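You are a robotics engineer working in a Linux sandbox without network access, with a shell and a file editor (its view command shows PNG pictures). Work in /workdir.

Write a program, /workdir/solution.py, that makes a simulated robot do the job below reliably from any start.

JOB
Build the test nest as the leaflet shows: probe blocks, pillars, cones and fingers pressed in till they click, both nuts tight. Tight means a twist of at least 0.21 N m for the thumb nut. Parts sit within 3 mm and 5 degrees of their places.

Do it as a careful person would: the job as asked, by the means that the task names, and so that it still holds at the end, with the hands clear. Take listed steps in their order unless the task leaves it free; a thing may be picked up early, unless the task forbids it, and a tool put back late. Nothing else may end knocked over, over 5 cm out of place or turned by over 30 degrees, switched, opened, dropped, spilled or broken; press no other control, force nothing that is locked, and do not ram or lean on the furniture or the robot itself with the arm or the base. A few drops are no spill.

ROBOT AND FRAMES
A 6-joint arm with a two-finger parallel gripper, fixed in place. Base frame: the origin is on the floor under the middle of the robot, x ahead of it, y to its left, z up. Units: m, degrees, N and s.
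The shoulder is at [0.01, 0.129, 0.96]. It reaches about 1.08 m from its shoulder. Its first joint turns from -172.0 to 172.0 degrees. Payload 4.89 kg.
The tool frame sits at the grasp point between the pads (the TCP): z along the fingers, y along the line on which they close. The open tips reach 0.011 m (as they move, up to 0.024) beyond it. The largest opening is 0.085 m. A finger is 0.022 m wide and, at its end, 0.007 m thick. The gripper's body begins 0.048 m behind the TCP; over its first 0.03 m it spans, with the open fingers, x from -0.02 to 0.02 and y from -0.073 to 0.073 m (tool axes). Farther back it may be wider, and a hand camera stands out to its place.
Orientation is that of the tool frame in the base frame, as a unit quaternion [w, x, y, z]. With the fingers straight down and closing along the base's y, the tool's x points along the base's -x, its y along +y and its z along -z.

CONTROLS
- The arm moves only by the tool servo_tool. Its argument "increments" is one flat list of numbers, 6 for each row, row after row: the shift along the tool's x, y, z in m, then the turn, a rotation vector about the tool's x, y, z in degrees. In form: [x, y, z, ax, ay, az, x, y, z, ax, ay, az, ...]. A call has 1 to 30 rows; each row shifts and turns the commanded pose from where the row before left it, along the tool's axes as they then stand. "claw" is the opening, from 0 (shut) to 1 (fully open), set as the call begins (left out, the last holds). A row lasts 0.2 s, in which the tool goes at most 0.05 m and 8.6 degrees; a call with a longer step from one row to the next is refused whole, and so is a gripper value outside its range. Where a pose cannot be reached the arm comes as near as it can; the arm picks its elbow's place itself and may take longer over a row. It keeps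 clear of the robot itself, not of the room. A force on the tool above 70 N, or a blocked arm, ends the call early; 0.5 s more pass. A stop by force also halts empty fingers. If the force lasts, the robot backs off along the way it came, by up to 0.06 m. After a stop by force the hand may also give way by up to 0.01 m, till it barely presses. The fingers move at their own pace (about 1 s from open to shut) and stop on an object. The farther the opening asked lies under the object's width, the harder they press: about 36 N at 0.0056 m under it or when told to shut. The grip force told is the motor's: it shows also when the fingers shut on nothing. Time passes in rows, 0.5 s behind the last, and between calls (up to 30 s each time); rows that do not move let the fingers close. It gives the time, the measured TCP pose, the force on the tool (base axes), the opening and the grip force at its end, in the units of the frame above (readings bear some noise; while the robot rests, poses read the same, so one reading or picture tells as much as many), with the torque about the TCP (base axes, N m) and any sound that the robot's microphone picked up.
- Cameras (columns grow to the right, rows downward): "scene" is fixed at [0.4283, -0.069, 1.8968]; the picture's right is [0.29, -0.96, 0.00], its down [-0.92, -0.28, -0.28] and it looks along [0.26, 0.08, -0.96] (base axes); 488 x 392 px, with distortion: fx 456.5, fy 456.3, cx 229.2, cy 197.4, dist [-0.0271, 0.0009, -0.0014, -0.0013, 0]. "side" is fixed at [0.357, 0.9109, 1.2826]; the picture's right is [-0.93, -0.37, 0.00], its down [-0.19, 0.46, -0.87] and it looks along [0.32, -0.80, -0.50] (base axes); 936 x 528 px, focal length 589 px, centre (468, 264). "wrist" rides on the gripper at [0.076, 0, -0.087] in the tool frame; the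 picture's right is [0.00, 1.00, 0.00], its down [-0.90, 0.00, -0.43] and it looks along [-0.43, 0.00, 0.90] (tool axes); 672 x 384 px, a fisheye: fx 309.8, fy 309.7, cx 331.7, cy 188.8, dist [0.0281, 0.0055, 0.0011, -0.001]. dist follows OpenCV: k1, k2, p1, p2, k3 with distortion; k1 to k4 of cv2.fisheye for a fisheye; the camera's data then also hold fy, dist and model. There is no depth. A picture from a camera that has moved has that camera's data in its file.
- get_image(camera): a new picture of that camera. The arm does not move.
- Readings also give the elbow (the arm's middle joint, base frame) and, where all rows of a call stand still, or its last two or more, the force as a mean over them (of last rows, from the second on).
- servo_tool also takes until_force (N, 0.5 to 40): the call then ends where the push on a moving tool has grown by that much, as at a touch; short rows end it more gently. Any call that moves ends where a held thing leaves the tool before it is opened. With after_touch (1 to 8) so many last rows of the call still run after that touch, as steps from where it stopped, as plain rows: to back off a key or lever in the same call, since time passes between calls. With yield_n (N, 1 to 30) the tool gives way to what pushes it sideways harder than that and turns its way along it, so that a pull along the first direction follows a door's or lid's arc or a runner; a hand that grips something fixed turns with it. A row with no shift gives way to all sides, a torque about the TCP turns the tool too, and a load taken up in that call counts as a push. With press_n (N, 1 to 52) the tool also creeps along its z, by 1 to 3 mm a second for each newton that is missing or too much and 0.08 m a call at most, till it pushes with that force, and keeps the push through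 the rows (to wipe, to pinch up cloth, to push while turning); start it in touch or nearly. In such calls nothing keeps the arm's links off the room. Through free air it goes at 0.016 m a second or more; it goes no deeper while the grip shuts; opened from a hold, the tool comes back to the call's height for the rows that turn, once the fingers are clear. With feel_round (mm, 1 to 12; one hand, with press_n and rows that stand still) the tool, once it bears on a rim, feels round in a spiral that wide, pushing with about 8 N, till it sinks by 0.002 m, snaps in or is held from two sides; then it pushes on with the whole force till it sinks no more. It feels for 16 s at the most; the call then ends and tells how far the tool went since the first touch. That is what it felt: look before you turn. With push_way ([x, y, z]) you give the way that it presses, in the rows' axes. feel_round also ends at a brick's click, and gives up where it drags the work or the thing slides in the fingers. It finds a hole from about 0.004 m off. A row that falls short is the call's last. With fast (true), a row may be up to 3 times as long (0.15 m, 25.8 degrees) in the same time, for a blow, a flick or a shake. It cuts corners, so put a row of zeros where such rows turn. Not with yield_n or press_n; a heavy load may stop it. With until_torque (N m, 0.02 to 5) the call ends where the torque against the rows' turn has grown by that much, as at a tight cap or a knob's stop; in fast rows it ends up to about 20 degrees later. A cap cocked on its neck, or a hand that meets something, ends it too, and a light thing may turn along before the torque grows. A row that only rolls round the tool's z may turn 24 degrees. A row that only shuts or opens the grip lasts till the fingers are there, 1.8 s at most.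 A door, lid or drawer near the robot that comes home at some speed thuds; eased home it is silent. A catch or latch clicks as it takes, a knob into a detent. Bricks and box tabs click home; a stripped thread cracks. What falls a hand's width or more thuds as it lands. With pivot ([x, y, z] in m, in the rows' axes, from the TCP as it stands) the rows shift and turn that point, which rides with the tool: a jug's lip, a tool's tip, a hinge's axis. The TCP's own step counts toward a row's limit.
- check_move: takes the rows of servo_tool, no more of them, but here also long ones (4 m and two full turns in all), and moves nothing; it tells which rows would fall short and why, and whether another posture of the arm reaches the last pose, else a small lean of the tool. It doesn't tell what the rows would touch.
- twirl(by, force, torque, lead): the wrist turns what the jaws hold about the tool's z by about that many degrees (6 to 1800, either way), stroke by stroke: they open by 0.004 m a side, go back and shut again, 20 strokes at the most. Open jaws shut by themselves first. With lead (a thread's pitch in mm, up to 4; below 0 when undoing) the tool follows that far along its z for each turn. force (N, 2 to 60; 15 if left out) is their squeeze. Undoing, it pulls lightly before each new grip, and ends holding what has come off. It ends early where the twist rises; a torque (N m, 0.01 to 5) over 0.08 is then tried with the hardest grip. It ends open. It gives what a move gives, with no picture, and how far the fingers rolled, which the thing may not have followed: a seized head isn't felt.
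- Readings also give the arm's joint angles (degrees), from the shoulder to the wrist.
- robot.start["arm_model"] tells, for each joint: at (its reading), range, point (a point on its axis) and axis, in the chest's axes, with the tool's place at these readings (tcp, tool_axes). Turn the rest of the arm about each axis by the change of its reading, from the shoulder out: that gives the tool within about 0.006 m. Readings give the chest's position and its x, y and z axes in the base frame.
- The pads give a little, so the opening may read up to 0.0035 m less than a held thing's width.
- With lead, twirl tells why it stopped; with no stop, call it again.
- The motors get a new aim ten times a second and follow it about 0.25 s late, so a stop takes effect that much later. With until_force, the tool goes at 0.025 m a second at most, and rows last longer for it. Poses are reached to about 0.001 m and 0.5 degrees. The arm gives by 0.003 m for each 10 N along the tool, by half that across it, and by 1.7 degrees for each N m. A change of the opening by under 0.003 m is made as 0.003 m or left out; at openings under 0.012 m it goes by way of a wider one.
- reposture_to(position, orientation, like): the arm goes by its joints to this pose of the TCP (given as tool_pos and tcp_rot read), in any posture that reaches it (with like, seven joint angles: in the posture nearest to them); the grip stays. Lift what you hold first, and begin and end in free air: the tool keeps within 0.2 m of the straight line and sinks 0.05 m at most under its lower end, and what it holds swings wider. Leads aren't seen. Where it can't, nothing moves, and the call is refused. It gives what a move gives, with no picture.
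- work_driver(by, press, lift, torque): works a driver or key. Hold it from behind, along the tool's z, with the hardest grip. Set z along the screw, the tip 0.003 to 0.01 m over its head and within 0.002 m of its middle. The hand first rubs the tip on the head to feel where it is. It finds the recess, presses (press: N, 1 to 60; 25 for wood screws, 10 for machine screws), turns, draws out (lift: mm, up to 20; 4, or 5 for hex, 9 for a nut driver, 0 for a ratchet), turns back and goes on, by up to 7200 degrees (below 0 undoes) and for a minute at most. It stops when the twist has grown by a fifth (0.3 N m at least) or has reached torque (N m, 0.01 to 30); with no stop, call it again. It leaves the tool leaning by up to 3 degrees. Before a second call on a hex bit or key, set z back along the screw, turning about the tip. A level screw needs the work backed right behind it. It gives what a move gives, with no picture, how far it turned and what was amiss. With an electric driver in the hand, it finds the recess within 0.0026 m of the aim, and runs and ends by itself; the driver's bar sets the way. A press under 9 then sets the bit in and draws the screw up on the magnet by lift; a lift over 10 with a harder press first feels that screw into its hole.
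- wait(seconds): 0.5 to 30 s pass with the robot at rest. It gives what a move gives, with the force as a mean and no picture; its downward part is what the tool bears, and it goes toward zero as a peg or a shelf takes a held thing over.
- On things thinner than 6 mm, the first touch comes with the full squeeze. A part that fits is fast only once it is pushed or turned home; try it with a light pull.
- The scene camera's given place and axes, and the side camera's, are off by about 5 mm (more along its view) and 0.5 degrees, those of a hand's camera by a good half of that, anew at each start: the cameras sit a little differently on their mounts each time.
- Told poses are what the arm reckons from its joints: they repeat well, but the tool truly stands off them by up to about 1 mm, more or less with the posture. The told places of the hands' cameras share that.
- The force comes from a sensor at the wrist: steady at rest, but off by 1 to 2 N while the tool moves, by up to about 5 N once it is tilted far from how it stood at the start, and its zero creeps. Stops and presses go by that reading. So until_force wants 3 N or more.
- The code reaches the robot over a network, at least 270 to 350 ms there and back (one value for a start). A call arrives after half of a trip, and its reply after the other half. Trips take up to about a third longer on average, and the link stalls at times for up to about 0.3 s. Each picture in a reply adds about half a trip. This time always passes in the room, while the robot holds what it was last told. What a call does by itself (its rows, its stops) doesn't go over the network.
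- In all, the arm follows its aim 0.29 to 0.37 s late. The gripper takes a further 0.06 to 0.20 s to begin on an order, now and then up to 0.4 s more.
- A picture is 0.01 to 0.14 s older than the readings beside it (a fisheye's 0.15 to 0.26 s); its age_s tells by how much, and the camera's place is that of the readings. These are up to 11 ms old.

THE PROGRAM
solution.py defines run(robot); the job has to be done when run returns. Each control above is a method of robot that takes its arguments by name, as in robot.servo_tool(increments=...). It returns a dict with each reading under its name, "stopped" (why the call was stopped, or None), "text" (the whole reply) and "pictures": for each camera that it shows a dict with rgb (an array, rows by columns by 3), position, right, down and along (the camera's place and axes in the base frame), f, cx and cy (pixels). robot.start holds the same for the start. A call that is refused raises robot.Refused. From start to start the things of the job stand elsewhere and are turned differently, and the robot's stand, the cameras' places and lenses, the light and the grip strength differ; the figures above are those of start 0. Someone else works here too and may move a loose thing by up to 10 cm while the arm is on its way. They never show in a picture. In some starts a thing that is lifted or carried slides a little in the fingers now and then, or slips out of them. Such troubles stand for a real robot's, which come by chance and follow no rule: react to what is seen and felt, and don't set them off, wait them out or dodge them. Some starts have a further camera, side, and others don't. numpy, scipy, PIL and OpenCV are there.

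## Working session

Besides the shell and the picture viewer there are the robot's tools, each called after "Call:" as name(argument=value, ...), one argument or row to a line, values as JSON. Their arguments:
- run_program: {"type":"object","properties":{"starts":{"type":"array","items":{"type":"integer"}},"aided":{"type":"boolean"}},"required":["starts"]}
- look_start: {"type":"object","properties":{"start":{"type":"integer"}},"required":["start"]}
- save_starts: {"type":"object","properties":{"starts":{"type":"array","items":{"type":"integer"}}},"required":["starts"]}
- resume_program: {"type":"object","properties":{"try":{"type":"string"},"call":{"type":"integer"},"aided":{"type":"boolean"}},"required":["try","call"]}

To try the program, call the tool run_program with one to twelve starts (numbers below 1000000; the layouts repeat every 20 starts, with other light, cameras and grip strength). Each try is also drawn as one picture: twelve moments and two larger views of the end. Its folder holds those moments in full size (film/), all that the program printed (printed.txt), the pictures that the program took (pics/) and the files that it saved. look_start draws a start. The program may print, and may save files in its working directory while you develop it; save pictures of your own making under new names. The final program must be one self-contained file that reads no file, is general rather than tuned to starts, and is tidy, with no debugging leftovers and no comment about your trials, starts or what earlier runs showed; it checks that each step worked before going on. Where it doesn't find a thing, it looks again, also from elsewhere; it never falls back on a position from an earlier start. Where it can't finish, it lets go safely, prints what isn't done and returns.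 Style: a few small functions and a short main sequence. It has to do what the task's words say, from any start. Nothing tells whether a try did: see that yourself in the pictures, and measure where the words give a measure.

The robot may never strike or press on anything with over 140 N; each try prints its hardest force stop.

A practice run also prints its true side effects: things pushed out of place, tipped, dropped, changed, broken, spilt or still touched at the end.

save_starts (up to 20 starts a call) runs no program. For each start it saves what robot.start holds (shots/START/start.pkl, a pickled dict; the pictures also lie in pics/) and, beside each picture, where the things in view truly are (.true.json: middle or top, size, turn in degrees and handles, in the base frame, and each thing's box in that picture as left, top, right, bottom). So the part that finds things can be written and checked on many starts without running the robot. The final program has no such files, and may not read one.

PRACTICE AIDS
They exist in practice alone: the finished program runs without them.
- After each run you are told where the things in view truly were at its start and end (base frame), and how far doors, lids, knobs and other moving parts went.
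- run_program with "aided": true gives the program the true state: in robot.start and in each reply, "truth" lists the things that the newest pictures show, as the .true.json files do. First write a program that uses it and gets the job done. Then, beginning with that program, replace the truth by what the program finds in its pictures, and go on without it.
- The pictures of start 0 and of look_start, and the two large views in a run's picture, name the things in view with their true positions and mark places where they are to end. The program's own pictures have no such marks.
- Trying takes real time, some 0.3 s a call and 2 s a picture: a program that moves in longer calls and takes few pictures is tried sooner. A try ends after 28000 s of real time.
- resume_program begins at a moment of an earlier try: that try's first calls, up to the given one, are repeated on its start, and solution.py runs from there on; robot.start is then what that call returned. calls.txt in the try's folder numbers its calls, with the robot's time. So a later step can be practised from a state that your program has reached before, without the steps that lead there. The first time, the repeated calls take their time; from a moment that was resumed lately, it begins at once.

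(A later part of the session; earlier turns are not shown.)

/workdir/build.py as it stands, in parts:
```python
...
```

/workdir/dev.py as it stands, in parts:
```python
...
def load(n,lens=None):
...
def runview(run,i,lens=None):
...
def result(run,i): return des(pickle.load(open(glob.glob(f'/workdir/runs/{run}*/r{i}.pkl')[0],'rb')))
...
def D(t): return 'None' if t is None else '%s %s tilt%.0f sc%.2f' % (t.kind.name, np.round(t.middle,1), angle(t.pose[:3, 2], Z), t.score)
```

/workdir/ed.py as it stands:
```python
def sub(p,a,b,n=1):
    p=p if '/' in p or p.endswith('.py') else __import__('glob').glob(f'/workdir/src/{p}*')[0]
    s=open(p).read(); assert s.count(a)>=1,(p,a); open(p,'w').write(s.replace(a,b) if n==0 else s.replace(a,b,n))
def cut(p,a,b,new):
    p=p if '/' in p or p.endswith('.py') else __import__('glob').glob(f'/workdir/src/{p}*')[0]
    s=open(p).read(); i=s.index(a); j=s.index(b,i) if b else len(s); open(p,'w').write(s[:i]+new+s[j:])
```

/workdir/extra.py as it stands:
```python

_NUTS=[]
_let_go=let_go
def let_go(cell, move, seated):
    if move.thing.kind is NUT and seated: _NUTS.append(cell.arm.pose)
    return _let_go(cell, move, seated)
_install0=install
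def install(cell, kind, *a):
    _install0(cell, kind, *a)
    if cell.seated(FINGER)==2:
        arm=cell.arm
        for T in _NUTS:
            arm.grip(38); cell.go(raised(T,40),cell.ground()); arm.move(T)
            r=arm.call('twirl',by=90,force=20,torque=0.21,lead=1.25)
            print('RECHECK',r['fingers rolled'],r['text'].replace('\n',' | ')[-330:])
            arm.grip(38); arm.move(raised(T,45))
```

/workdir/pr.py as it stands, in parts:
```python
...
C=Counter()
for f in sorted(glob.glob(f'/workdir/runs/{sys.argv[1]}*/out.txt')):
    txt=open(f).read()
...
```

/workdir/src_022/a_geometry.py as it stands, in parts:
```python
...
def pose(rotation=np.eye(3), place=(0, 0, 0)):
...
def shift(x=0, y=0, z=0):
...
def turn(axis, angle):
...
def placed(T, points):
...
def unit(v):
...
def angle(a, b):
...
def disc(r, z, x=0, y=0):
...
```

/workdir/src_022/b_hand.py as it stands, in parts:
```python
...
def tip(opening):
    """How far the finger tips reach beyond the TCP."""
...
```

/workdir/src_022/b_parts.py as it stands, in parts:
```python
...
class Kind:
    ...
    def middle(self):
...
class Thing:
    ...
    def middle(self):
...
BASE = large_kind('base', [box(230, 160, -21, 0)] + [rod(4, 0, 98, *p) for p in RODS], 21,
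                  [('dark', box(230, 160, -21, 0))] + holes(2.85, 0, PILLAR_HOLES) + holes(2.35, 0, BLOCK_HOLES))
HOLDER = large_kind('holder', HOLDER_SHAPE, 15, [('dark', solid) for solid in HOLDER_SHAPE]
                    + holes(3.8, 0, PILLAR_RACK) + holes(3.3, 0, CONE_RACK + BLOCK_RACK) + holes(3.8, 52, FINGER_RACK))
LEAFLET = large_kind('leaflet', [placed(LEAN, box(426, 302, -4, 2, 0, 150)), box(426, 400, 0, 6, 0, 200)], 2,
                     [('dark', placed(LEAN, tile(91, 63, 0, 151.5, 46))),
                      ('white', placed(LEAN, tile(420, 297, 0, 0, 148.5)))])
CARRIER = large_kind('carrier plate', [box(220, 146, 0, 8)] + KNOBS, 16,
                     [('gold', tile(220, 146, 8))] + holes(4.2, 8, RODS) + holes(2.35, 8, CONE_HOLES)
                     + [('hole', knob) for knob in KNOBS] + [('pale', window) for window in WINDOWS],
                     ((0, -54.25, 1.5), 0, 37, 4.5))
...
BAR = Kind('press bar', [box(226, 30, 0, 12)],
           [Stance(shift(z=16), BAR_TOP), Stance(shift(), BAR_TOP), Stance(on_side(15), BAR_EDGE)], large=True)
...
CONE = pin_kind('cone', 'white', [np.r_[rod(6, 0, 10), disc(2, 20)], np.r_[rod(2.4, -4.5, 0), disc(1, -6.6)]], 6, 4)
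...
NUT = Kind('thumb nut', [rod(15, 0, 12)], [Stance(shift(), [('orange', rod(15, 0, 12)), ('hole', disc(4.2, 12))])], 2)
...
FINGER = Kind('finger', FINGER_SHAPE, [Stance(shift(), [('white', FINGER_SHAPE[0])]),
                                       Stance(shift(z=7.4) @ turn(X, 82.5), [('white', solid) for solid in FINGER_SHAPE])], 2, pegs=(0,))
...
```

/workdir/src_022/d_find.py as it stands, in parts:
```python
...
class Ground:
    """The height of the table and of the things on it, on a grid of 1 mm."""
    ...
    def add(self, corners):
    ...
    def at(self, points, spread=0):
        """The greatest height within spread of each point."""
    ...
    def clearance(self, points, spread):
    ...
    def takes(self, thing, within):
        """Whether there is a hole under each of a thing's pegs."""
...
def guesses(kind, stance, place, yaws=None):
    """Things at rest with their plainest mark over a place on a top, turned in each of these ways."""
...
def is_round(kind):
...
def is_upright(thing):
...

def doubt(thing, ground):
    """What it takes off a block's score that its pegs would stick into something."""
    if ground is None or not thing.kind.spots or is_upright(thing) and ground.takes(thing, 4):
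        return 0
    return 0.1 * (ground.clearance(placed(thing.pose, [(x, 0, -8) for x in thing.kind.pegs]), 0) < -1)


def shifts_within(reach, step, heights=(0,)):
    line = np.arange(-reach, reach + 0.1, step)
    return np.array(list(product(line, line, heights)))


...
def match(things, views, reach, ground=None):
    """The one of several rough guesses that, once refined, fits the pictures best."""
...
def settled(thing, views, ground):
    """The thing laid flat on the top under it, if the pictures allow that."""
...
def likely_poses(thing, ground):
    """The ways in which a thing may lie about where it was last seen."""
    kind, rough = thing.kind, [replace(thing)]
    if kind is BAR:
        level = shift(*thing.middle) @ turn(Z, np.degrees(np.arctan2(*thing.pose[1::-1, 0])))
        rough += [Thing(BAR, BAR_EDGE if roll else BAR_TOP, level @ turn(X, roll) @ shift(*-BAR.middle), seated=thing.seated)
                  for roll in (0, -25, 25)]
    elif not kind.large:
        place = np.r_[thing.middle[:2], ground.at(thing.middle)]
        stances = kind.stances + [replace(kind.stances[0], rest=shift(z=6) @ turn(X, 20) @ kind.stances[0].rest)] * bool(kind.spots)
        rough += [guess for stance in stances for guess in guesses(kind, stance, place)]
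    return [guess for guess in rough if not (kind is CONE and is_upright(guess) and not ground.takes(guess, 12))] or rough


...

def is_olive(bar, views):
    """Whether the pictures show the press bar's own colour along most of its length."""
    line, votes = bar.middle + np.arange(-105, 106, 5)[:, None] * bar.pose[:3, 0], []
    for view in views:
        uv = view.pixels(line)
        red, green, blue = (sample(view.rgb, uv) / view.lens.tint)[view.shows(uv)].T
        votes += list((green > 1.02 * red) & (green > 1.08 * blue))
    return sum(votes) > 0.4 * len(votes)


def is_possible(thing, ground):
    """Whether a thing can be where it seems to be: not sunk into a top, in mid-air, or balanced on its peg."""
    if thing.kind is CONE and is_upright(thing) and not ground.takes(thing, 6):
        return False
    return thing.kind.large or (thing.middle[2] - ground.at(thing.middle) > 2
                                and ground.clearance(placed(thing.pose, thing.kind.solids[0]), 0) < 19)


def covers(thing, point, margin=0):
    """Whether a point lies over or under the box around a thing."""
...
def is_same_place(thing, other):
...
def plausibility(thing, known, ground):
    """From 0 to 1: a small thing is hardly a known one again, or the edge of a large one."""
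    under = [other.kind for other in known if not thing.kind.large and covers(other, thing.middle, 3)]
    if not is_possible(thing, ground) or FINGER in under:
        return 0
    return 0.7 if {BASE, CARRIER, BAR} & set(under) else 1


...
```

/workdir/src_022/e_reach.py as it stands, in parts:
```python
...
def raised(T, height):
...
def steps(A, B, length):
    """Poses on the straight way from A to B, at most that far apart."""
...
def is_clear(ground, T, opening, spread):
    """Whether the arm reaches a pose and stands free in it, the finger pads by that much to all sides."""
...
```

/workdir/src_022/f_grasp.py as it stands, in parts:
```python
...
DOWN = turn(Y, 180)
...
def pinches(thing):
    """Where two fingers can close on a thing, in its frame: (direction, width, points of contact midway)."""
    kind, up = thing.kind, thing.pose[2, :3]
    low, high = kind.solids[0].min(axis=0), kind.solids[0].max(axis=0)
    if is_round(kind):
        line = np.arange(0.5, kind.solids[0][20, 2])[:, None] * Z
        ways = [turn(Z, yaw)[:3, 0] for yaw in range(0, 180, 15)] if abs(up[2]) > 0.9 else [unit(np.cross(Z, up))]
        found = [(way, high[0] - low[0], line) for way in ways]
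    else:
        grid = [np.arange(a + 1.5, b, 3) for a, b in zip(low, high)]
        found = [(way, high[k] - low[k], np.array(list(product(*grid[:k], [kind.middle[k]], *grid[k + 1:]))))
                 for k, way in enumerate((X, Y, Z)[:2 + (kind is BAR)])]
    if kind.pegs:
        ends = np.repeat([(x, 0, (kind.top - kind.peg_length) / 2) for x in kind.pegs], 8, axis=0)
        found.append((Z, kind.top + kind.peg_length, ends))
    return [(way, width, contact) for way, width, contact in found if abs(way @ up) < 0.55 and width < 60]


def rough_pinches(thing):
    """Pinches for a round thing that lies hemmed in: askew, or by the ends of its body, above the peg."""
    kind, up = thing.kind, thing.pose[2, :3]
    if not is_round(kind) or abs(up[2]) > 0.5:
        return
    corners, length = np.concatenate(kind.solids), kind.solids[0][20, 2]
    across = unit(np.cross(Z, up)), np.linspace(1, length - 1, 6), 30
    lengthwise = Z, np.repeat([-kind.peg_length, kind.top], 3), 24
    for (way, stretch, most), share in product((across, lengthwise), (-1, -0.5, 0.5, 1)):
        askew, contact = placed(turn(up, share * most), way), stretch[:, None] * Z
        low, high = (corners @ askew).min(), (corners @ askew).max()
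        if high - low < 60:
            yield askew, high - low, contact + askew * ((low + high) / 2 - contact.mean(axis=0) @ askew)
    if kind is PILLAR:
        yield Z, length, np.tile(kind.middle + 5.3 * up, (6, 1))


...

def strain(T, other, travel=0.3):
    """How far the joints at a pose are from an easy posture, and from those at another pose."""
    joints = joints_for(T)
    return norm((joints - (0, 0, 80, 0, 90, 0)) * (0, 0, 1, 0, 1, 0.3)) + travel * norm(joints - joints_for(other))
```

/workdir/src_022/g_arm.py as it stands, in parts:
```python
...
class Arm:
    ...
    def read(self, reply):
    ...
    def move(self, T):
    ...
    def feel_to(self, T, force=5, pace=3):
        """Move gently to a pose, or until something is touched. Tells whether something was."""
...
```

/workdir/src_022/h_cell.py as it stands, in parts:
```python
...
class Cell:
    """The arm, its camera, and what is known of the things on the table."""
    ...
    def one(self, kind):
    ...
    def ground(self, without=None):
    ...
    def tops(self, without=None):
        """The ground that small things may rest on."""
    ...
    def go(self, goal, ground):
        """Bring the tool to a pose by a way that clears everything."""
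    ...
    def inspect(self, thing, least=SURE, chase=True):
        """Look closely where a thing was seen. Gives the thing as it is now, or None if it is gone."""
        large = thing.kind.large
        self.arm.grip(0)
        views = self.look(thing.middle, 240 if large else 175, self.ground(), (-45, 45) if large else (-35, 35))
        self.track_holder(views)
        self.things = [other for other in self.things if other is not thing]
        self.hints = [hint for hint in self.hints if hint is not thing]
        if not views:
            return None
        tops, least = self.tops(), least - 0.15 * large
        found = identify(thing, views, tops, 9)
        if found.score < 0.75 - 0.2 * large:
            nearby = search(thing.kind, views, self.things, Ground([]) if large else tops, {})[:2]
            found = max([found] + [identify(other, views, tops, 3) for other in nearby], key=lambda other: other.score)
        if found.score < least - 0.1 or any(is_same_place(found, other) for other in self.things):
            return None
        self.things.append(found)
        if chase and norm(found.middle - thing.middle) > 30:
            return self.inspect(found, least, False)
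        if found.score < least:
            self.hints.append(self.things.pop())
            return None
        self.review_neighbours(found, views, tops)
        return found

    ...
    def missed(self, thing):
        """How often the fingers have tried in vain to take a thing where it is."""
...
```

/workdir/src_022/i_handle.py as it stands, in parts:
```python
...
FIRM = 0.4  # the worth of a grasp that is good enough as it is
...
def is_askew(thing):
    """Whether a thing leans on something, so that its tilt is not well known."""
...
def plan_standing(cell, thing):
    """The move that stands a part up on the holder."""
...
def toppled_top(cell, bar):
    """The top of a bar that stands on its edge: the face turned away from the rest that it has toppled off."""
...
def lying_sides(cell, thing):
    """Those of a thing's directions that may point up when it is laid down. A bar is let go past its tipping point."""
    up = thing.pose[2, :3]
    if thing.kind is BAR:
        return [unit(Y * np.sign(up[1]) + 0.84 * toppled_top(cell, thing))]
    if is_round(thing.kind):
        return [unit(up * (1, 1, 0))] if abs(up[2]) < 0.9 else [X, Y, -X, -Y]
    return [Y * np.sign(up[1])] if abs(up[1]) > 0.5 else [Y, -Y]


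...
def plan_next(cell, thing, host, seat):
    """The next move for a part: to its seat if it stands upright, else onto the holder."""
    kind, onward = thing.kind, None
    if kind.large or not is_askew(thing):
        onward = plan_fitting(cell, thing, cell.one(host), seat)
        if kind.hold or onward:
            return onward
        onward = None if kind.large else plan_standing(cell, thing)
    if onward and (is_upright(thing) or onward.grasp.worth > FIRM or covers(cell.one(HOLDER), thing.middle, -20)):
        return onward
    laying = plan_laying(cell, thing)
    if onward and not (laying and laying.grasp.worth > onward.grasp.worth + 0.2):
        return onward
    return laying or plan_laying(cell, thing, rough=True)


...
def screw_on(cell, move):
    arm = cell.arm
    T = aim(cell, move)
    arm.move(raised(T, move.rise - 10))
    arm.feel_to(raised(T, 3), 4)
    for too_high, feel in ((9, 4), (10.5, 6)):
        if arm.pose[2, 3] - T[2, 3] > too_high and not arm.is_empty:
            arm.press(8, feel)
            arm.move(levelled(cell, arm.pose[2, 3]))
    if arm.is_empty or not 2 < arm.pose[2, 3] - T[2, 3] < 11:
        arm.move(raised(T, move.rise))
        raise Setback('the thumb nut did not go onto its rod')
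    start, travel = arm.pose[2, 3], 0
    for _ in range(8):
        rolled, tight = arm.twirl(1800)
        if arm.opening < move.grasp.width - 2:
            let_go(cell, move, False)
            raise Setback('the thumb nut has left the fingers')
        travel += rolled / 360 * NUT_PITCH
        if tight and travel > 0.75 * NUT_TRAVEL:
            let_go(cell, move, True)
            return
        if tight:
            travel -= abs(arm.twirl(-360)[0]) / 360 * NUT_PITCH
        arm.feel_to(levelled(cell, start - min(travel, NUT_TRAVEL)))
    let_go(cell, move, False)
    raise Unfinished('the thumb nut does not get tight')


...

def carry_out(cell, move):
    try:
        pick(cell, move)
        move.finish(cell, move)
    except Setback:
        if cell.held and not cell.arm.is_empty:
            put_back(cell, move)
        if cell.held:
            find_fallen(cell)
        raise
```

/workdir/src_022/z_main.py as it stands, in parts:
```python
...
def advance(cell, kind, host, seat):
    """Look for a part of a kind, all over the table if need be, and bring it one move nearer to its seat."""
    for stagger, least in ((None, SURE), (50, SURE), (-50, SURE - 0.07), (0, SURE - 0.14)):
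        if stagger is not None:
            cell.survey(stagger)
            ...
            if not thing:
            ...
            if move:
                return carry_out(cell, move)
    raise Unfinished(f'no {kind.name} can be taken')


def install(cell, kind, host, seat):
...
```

```bash
cd /workdir; cat > e30.py <<'EOF'
from ed import *
# cone balanced on its peg
cut('d_','def doubt(','def shifts_within','''def doubt(thing, ground):
    """What it takes off a thing's score that its pegs would stick into something."""
    if ground is None or is_upright(thing) and ground.takes(thing, 4):
        return 0
    if thing.kind.spots:
        return 0.1 * (ground.clearance(placed(thing.pose, [(x, 0, -8) for x in thing.kind.pegs]), 0) < -1)
    return thing.kind is CONE and not is_possible(thing, ground)


''')
cut('d_','''        place = np.r_[thing.middle[:2], ground.at(thing.middle)]''','def is_olive','''        place, plain = np.r_[thing.middle[:2], ground.at(thing.middle)], kind.stances[0]
        leans = (20,) if kind.spots else (28,) if kind is NUT else ()
        stances = kind.stances + [replace(plain, rest=shift(z=6) @ turn(X, lean) @ plain.rest) for lean in leans]
        rough += [guess for stance in stances for guess in guesses(kind, stance, place)]
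    return rough


def identify(thing, views, ground, reach):
    """The thing that close pictures show about where one was seen before, whichever way it lies.

    One that stands neither in holes nor on its peg is taken to stand on its head.
    """
    found = settled(match(likely_poses(thing, ground), views, reach, ground), views, ground)
    found.score *= is_olive(found, views) if found.kind is BAR else is_possible(found, ground)
    if is_upright(found) and not ground.takes(found, 4) and not is_balanced(found, ground):
        found.pose = found.pose @ shift(*found.kind.middle) @ turn(X, 180) @ shift(*-found.kind.middle)
    return found


''')
cut('d_','def is_possible(','    return thing.kind.large or (thing.middle','''def is_balanced(thing, ground):
    """Whether an upright pin is clearly seen to stand on the end of its peg."""
    height = thing.pose[2, 3] - ground.at(thing.middle)
    return is_round(thing.kind) and thing.score > 0.8 and abs(height - thing.kind.peg_length) < 2.5


def is_possible(thing, ground):
    """Whether a thing can be where it seems to be: neither sunk into a top nor in mid-air."""
    if thing.kind is CONE and is_upright(thing) and not ground.takes(thing, 6):
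        return is_balanced(thing, ground)
''')
sub('d_','''    under = [other.kind for other in known if not thing.kind.large and covers(other, thing.middle, 3)]
    if not is_possible(thing, ground) or FINGER in under:
        return 0
    return 0.7 if {BASE, CARRIER, BAR} & set(under) else 1''','''    under = [other for other in known if not thing.kind.large and covers(other, thing.middle, 3)]
    if not is_possible(thing, ground) or any(other.kind is FINGER and is_upright(other) for other in under):
        return 0
    return 0.7 if any(other.kind in (BASE, CARRIER, BAR) for other in under) else 1''')
sub('h_','''        if found.score < least - 0.1 or any(is_same_place(found, other) for other in self.things):
''','''        is_known = any(is_same_place(found, other) for other in self.things)
        if found.score < least - 0.1 or is_known or not plausibility(found, self.things, tops):
''')
# pinches
sub('f_','''    return [(way, width, contact) for way, width, contact in found if abs(way @ up) < 0.55 and width < 60]''',
'''    steepest = 0.8 if kind is BAR else 0.55
    return [(way, width, contact) for way, width, contact in found if abs(way @ up) < steepest and width < 60]''')
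sub('f_','''    """Pinches for a round thing that lies hemmed in: askew, or by the ends of its body, above the peg."""
    kind, up = thing.kind, thing.pose[2, :3]
''','''    """Pinches for a thing that lies hemmed in: askew, or by the ends of its body, above the peg."""
    kind, up = thing.kind, thing.pose[2, :3]
    if kind is BAR:
        edge = np.array([(x, 11 * np.sign(up[1]), 6) for x in range(-9, 10)])
        yield placed(turn(X, -18 * np.sign(up[1])), Z), 18, edge
''')
sub('f_','product((across, lengthwise), (-1, -0.5, 0.5, 1))','product((across, lengthwise), (-0.5, 0.5, -1, 1, -1.5, 1.5))')
sub('i_','''        return [unit(Y * np.sign(up[1]) + 0.84 * toppled_top(cell, thing))]''',
'''        return [up if up[2] > 0.6 else unit(Y * np.sign(up[1]) + 0.84 * toppled_top(cell, thing))]''')
# nut
sub('i_','''    kind, onward = thing.kind, None
''','''    kind, onward, on_holder = thing.kind, None, covers(cell.one(HOLDER), thing.middle, -20)
    if kind is NUT and (is_askew(thing) or not on_holder and (thing.score < 0.8 or cell.missed(thing))):
        return plan_standing(cell, thing)
''')
sub('i_','onward.grasp.worth > FIRM or covers(cell.one(HOLDER), thing.middle, -20)):','onward.grasp.worth > FIRM or on_holder):')
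sub('i_','''    if arm.is_empty or not 2 < arm.pose[2, 3] - T[2, 3] < 11:
''','''    off = arm.pose[:3, 3] - T[:3, 3]
    if arm.is_empty or not 2 < off[2] < 11 or norm(off[:2]) > 4.5:
''')
EOF
python e30.py; export OMP_NUM_THREADS=1; timeout 300 python t71.py; grep -h "press_n': 8" -A1 runs/02[012]*/out.txt | grep -c press_n; python lo.py 022 thumb | head -70 | cut -c1-200
```

```text
clutter [ 565. -147.  754.] [ 571. -132.  754.] 13
[[ -0.02   0.74   0.67 589.73]
 [ -1.    -0.02  -0.01 -91.92]
 [  0.    -0.67   0.74 749.8 ]
 [  0.     0.     0.     1.  ]]
press bar [593.7 -92.  753.3] tilt32 sc0.84 None 1s
press bar [593.7 -92.  754. ] tilt37 sc0.84 None 0s
press bar [593.7 -92.  754.7] tilt42 sc0.84 ('set_down', False, 'w12 worth0.92 spread5', array([ 0.74, -0.01, -0.67]), array([580.59, -91.25, 766.52])) 0s
press bar [593.7 -92.  755.3] tilt47 sc0.84 ('set_down', False, 'w12 worth0.94 spread5', array([ 0.68, -0.01, -0.73]), array([581.69, -91.27, 768.16])) 0s
press bar [593.7 -92.  755.8] tilt52 sc0.84 ('set_down', False, 'w12 worth0.95 spread5', array([ 0.62, -0.01, -0.79]), array([582.87, -91.29, 769.6 ])) 0s
press bar [593.7 -92.  756.1] tilt57 sc0.84 ('set_down', False, 'w12 worth0.95 spread5', array([ 0.55, -0.01, -0.84]), array([584.13, -91.31, 770.82])) 0s
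press bar [593.7 -92.  756.4] tilt67 sc0.84 ('set_down', False, 'w12 worth0.95 spread5', array([ 0.39, -0.01, -0.92]), array([586.84, -91.36, 772.55])) 0s
30
00 g[-0.4 -0.4 -0.4] [ 0.5 -1.2 0.7 0.4 0.1 -0. ] sc0.18>0.65 : f(-0,-1,8) f(0,-1,6) f(0,-1,4) f(1,-1,1) f(1,-1,1) f(1,-1,-0) OPEN
00 g[-0.2 0.4 0.3] [ 0.4 -0.2 1.9 0.1 0.1 -0. ] sc0.18>0.52 : f(-0,-0,7) f(2,-0,5) f(2,-0,4) f(1,-1,3) f(1,-1,0) f(1,0,-1) OPEN
02 g[-0.7 0.2 0.5] [ 0.6 1.1 0. -0.5 0.3 0. ] sc0.34>0.72 : f(0,0,7) f(0,1,4) f(0,1,3) f(2,1,1) f(2,1,0) f(1,1,-0) OPEN
02 g[-0.9 -0.6 0. ] [ 1. -1.2 -0.1 0.4 0.4 0. ] sc0.30>0.73 : f(0,0,13) P(0,0,7) f(0,1,4) f(0,1,2) f(0,1,0) f(0,1,0) f(0,1,-1) OPEN
04 g[-0.4 -0.4 0.2] [-0.3 1.2 -0.5 -0.3 -0. 0. ] sc0.48>0.76 : f(1,0,9) P(-1,1,7) f(-0,1,4) f(-1,1,3) f(-1,1,0) f(-1,1,0) f(-2,1,-1) OPEN
04 g[-0.2 0.2 -0.4] [ 0.5 -0.2 0.7 0. 0.2 -0. ] sc0.37>0.59 : f(0,0,8) f(1,0,6) f(1,-0,4) f(1,-0,2) f(1,0,0) f(1,-0,0) OPEN
05 g[ 0. -0.1 0. ] [ 0.4 0.4 0.6 -0.1 0.1 -0. ] sc0.37>0.52 : f(1,0,10) P(-3,0,7) f(-3,0,5) f(-3,0,3) f(-3,0,1) f(-4,0,-0) f(-3,1,-1) OPEN
05 g[ 0.2 -0.2 0.5] [ 0.5 -1.4 0.4 0.4 0.1 -0. ] sc0.28>0.74 : f(0,-0,7) f(1,-0,6) f(2,-1,3) f(1,-0,0) f(1,-0,2) f(1,-1,2) OPEN
08 g[-0.1 0.6 0.4] [ 0.9 0.1 0.6 -0. 0.4 -0. ] sc0.29>0.71 : f(0,0,7) f(1,1,6) f(1,1,4) f(1,1,2) f(2,2,1) f(1,1,1) OPEN
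08 g[ 0.2 -0.5 6.2] [-1.3 0.1 3. 0. 0.1 0. ] sc0.12>0.53 : f(0,0,13) P(3,5,5) f(2,1,5) OPEN
10 g[ 0.8 0.5 -0.1] [ 0.7 0.3 0.7 -0.1 0.2 -0. ] sc0.31>0.53 : f(1,0,14) P(-1,1,7) f(-1,0,4) f(-1,1,3) f(-1,0,2) f(-2,0,-0) f(-1,1,-1) OPEN
10 g[0.4 0.3 0.5] [ 0.5 -0.2 0.8 0.1 0.2 0. ] sc0.36>0.52 : f(0,0,7) f(-1,1,4) f(-1,1,4) f(-1,0,2) f(-1,0,0) f(-1,1,0) OPEN
12 g[-0.6 0. 0.4] [ 0.8 -0.2 1.5 0.1 0.2 0. ] sc0.20>0.58 : f(0,-1,7) f(1,-1,5) f(1,-1,4) f(1,-0,2) f(2,-0,1) f(1,-1,1) OPEN
12 g[ 0.6 -0.3 0.4] [-0.1 0. -1.4 -0.1 0. -0. ] sc0.43>0.52 : f(0,-0,15) P(1,-1,9) f(0,-1,6) f(0,-1,5) f(1,-2,3) f(1,-2,3) f(0,-2,2) OPEN
16 g[ 0.5 -0.1 0.2] [ 0.5 -1.5 -0.3 0.6 0.2 -0. ] sc0.26>0.70 : f(0,-1,15) P(-1,1,8) f(-2,1,6) f(-2,1,5) f(-2,1,3) f(-2,1,2) f(-2,1,1) OPEN
16 g[ 0.4 -0.6 0.1] [ 1.9 -1.3 -1.1 0.2 0.3 0. ] sc0.30>0.82 : f(-0,-1,13) P(1,-1,6) f(-0,-0,2) f(-0,-0,2) f(-0,-0,-1) f(-0,-0,-1) f(-0,-0,-2) OPEN
17 g[-0.6 -0.1 0. ] [ 0.3 -1.4 -1. 0.4 0.1 -0. ] sc0.56>0.79 : f(1,0,7) f(1,0,4) f(1,0,3) f(1,0,2) f(1,0,0) f(1,0,-1) OPEN
17 g[0. 0.3 0.7] [ 1.1 -0.8 1.3 0.2 0.3 -0. ] sc0.10>0.64 : f(-0,0,7) f(2,-0,5) f(2,-0,4) f(2,-0,2) f(2,0,-0) f(2,-0,-1) f(2,-0,-0) f(2,-0,-0) OPEN
18 g[ 0.5 0.2 -0.2] [ 0.5 -0.4 -0.7 0.1 0.1 0. ] sc0.67>0.73 : f(0,1,14) P(-0,1,9) f(-2,1,6) f(-2,1,6) f(-2,1,4) f(-2,1,2) f(-2,1,2) OPEN
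18 g[-0.5 0.6 0.5] [ 1. -0.3 0.4 0. 0.1 -0. ] sc0.37>0.69 : f(-0,0,7) f(0,1,5) f(-0,1,4) f(-1,1,2) f(-1,1,0) f(-0,-0,-2) OPEN
```

```bash
cd /workdir; cat > e31.py <<'EOF'
from ed import *
sub('f_','turn(X, -18 * np.sign(up[1]))','turn(X, 18 * np.sign(up[1]))')
sub('f_','''def strain(T, other''','''def pushes(thing, ground):
    """Tool poses from which the shut fingers can push a small thing to where it has more room: (start, end)."""
    corners = placed(thing.pose, np.concatenate(thing.kind.solids))
    floor = corners[:, 2].min()
    ways = [turn(Z, heading)[:3, 0] for heading in range(0, 360, 10)]
    ways = [way for way in ways if all(abs(ground.at(thing.middle + d * way, 4) - floor) < 4 for d in (8, 16, 24, 32, 40))]
    ways.sort(key=lambda way: ground.at(thing.middle + 40 * way + disc(35, 0), 15).mean())
    for way, tilt, side, yaw in product(ways, (0, 20, -20), (0, 6, -6), (90, -90, 0, 180)):
        across, behind = np.cross(Z, way), ((thing.middle - corners) @ way).max() + 17
        frame = pose(np.c_[way, across, Z], (*(thing.middle - behind * way + side * across)[:2], floor + 3))
        start = frame @ turn(Z, yaw) @ DOWN @ turn(Y, tilt) @ shift(z=-tip(0) - abs(tilt) / 5)
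        end = shift(*way * 45) @ start
        if all(is_clear(ground, raised(T, height), 0, 2) for T in (start, *steps(start, end, 15)) for height in (0, 45)):
            yield start, end


def strain(T, other''')
sub('i_','''def carry_out(cell, move):''','''def push_aside(cell, thing):
    """Push a small thing out of a place where the fingers cannot get around it. Tells whether there was a way."""
    if thing.kind.large or thing.score < 0.7 or cell.missed(thing) > 2:
        return False
    for start, end in islice(pushes(thing, cell.ground(thing)), 1):
        cell.misses += [thing.middle] * 2
        cell.go(raised(start, 35), cell.ground())
        if not cell.arm.feel_to(start):
            cell.arm.feel_to(end)
            thing.pose = shift(*(cell.arm.pose - start)[:3, 3] * 0.8) @ thing.pose
        cell.arm.move(raised(cell.arm.pose, 45))
        return True
    return False


def carry_out(cell, move):''')
sub('z_','''                return carry_out(cell, move)
''','''                return carry_out(cell, move)
            if push_aside(cell, thing):
                return
''')
EOF
python e31.py; export OMP_NUM_THREADS=1; timeout 300 python t71.py | tail -7
cat > t72.py <<'EOF'
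exec(open('dev.py').read())
def cellat(run,state,p):
    st=pickle.load(open(f'runs/{run}/state{state}.pkl','rb'))[0]
    v=runview(run,p); c=Cell.__new__(Cell); c.clutter=st['clutter']; c.misses=[]; c.hints=[]; c.held=None; c.things=v.things
    return c
def M(m): return m and (m.finish.__name__,'rough'*m.grasp.rough,'w%.0f worth%.2f spread%d'%(m.grasp.width,m.grasp.worth,m.grasp.spread),(m.thing.pose@m.grasp.hold)[:3,1],(m.thing.pose@m.grasp.hold)[:3,2],(m.thing.pose@m.grasp.hold)[:3,3])
if __name__=='__main__':
  c=cellat('022_start104',8,131); t=result('022_start104',131)[0]
  c.things=[o for o in c.things if norm(o.middle-t.middle)>8]+[t]
  t0=time.time(); print(D(t),M(plan_next(c,t,CARRIER,shift(-40,61.5,8))),time.time()-t0)
  t0=time.time()
  for s,e in islice(pushes(t,c.ground(t)),1): print(s,e[:3,3],time.time()-t0)
  for i in (249,259,269):
    V=[runview('022_start108',i),runview('022_start108',i+1)]
    c=cellat('022_start108',17,i+1); t=result('022_start108',i+1)[0]
    c.things=[o for o in c.things if norm(o.middle-t.middle)>12]
    f=identify(t,V,c.tops(),9); c.things.append(f); print(D(f),M(plan_next(c,f,BASE,shift(97.6,0,85))))
  for i in (132,160,196):
    V=[runview('022_start103',i),runview('022_start103',i+1)]
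    c=cellat('022_start103',11,i+1); c.things=[o for o in c.things if o.seated or o.kind is not CONE]
    t=guesses(CONE,CONE.stances[0],np.array([672,364,762]))[0]
    f=identify(t,V,c.tops(),9); c.things.append(f); print(D(f),M(plan_next(c,f,CARRIER,shift(69,-30,8))))
EOF
timeout 300 python t72.py
```

```text
press bar [593.7 -92.  753.3] tilt32 sc0.84 ('set_down', True, 'w18 worth0.92 spread5', array([ 0.64, -0.01, -0.76]), array([574.72, -91.6 , 770.54])) 1s
press bar [593.7 -92.  754. ] tilt37 sc0.84 ('set_down', True, 'w18 worth0.96 spread5', array([ 0.58, -0.01, -0.82]), array([579.18, -91.69, 768.82])) 1s
press bar [593.7 -92.  754.7] tilt42 sc0.84 ('set_down', False, 'w12 worth0.92 spread5', array([ 0.74, -0.01, -0.67]), array([580.59, -91.25, 766.52])) 0s
press bar [593.7 -92.  755.3] tilt47 sc0.84 ('set_down', False, 'w12 worth0.94 spread5', array([ 0.68, -0.01, -0.73]), array([581.69, -91.27, 768.16])) 0s
press bar [593.7 -92.  755.8] tilt52 sc0.84 ('set_down', False, 'w12 worth0.95 spread5', array([ 0.62, -0.01, -0.79]), array([582.87, -91.29, 769.6 ])) 0s
press bar [593.7 -92.  756.1] tilt57 sc0.84 ('set_down', False, 'w12 worth0.95 spread5', array([ 0.55, -0.01, -0.84]), array([584.13, -91.31, 770.82])) 0s
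press bar [593.7 -92.  756.4] tilt67 sc0.84 ('set_down', False, 'w12 worth0.95 spread5', array([ 0.39, -0.01, -0.92]), array([586.84, -91.36, 772.55])) 0s
cone [745.  164.6 745.6] tilt90 sc0.87 None 7.675965785980225
[[ -0.93  -0.17  -0.34 755.72]
 [ -0.16   0.98  -0.06 192.76]
 [  0.34   0.    -0.94 768.39]
 [  0.     0.     0.     1.  ]] [763.53 148.44 768.39] 0.4080619812011719
thumb nut [ 802.8 -258.9  750.1] tilt33 sc0.93 ('set_down', '', 'w30 worth0.74 spread5', array([-0.2 , -0.98, -0.  ]), array([-0.34,  0.07, -0.94]), array([ 816.44, -261.65,  764.89]))
thumb nut [ 802.8 -258.9  750.4] tilt33 sc0.93 ('set_down', '', 'w30 worth0.74 spread5', array([-0.15, -0.99,  0.  ]), array([-0.34,  0.05, -0.94]), array([ 816.49, -261.01,  765.18]))
thumb nut [ 800.3 -259.2  751.3] tilt45 sc0.91 ('set_down', '', 'w30 worth0.71 spread5', array([-0.07, -1.  , -0.  ]), array([-0.34,  0.02, -0.94]), array([ 814.32, -260.16,  766.34]))
cone [671.4 368.4 771.8] tilt0 sc0.94 ('press_in', '', 'w12 worth0.54 spread5', array([-0.51,  0.86, -0.  ]), array([ 0., -0., -1.]), array([671.39, 368.37, 788.07]))
cone [671.  368.3 772.2] tilt0 sc0.93 ('press_in', '', 'w12 worth0.54 spread5', array([-0.27,  0.96, -0.  ]), array([ 0., -0., -1.]), array([671.02, 368.31, 788.54]))
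cone [671.3 368.4 771.5] tilt0 sc0.93 ('press_in', '', 'w12 worth0.54 spread5', array([-0.88,  0.48, -0.  ]), array([ 0., -0., -1.]), array([671.29, 368.38, 787.81]))
```

```bash
cd /workdir; export OMP_NUM_THREADS=1; python - <<'EOF'
from ed import *
sub('f_','(-0.5, 0.5, -1, 1, -1.5, 1.5)','(-1, -0.5, 0.5, 1)')
EOF
cat > t73.py <<'EOF'
exec(open('dev.py').read())
import re
n=0; t0=time.time()
for f in sorted(glob.glob(f'runs/{sys.argv[1]}*/out.txt')):
    run=f.split('/')[1]; seen=set()
    for l in open(f):
        m=re.match(r'  inspect p(\d+) (cone|thumb nut) .*-> (cone|thumb nut)',l)
        if not m or m.group(1) in seen: continue
        i=int(m.group(1)); seen.add(m.group(1))
        V=[runview(run+'/'*0,i-1),runview(run,i)]; R=result(run,i)
        if not R: continue
        t=R[0]; K=[o for o in V[1].things if not(o.kind is t.kind and norm(o.middle-t.middle)<30 and not o.seated)]
        tops=Ground([o for o in K if o.kind.large and o.kind is not LEAFLET])
        g=replace(t,pose=shift(2,-2,1)@t.pose)
        f2=identify(g,V,tops,9); n+=1
        if norm(f2.middle-t.middle)>1.5 or angle(f2.pose[:3,2],t.pose[:3,2])>6 or f2.score<t.score-.06 or not plausibility(f2,K,tops): print(run,i,D(t),'=>',D(f2),plausibility(f2,K,tops),flush=True)
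print(n,time.time()-t0)
EOF
(timeout 550 python t73.py 021 > o1.txt &  timeout 550 python t73.py 022 > o2.txt; wait); cat o1.txt o2.txt
```

```text
021_start87 142 cone [561.6 276.3 764.8] tilt0 sc0.93 => cone [561.6 276.3 764.8] tilt180 sc0.93 1
021_start89 83 cone [665.  280.7 764.8] tilt0 sc0.92 => cone [665.  280.7 764.9] tilt180 sc0.92 1
021_start91 75 cone [602.8 166.5 743.7] tilt94 sc0.84 => cone [602.8 166.8 745.8] tilt90 sc0.77 1
021_start92 190 thumb nut [ 680.5 -215.7  746. ] tilt0 sc0.84 => thumb nut [ 679.4 -216.3  745.5] tilt0 sc0.78 1
021_start94 78 cone [665.2 426.6 764.8] tilt0 sc0.93 => cone [659.5 426.6 761. ] tilt90 sc0.36 1
159 27.096076011657715
022_start100 125 cone [660.3 383.7 764.9] tilt0 sc0.89 => cone [660.3 383.7 764.8] tilt180 sc0.89 1
022_start102 133 cone [667.6 119.2 744.9] tilt94 sc0.84 => cone [667.6 118.6 746. ] tilt90 sc0.77 1
022_start104 213 cone [709.3 182.5 824.9] tilt0 sc0.72 => cone [709.2 182.7 824.9] tilt0 sc0.71 0
022_start104 227 cone [707.7 182.3 824.9] tilt15 sc0.79 => cone [707.7 182.7 824.5] tilt18 sc0.80 0
022_start104 241 cone [709.3 183.  824.8] tilt18 sc0.80 => cone [709.3 183.  824.9] tilt18 sc0.80 0
022_start104 268 cone [711.  182.9 825. ] tilt18 sc0.80 => cone [710.8 183.  824.9] tilt19 sc0.81 0
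022_start108 250 thumb nut [ 803.3 -259.   746.4] tilt0 sc0.72 => thumb nut [ 802.8 -259.   750.1] tilt33 sc0.93 1
022_start108 260 thumb nut [ 803.2 -259.1  746.4] tilt0 sc0.71 => thumb nut [ 802.7 -258.9  750.5] tilt33 sc0.93 1
022_start108 270 thumb nut [ 800.3 -259.8  746. ] tilt0 sc0.66 => thumb nut [ 800.4 -259.2  751.1] tilt45 sc0.91 1
196 31.852002143859863
```

```bash
cd /workdir; for a in 021_start87:142 021_start89:83 021_start94:78 022_start100:125; do grep -B2 "inspect p${a#*:} " runs/${a%:*}/out.txt | cut -c1-150 | grep -v '^   [.-] c'; done; export OMP_NUM_THREADS=1; (timeout 550 python t17.py 4 8 13 > o1.txt &  timeout 550 python t17.py 3 11 17 > o2.txt; wait); cat o1.txt o2.txt
```

```text
  track holder [ 2.9 -0.9 -0.   0.   0.   0.3]
  inspect p142 cone [563.1 280.3 765. ] tilt0 yaw-15 sc1.00 -> cone [561.6 276.3 764.8] tilt0 yaw-13 sc0.93 
  track holder [ 3.4  0.7 -0.   0.   0.   0.9]
  inspect p83 cone [664.7 285.6 765. ] tilt0 yaw15 sc1.00 -> cone [665.  280.7 764.8] tilt0 yaw16 sc0.92 
  track holder [ 4.9  1.7 -0.  -0.  -0.   1.9]
  inspect p78 cone [664.6 434.2 765. ] tilt0 yaw30 sc1.00 -> cone [665.2 426.6 764.8] tilt0 yaw1 sc0.93 
  track holder [ 1.6 -2.2 -0.  -0.   0.   0.2]
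  inspect p125 cone [663.7 386.2 765. ] tilt0 yaw15 sc1.00 -> cone [660.3 383.7 764.9] tilt0 yaw-2 sc0.89 
4: scan 18 cal 8 v8 v8 v8 v8 v8 v8 t1698 moves32 pics176 cpu65s
8: scan 18 cal 8 v8 v8 v8 v8 v8 v8 t1937 moves39 pics197 cpu78s
13: scan 18 cal 8 v8 v8 v8 t1588 moves31 pics147 cpu70s
3: scan 18 cal 8 v8 v8 v8 v8 v8 v8 t1870 moves37 pics191 cpu79s
11: scan 18 cal 8 v8 v8 v8 t1851 moves38 pics170 cpu81s
17: scan 18 cal 8 v8 v8 v8 v8 v8 v8 t1946 moves39 pics197 cpu81s
```

```bash
cd /workdir; python build.py dev
```

```text
(no output)
```

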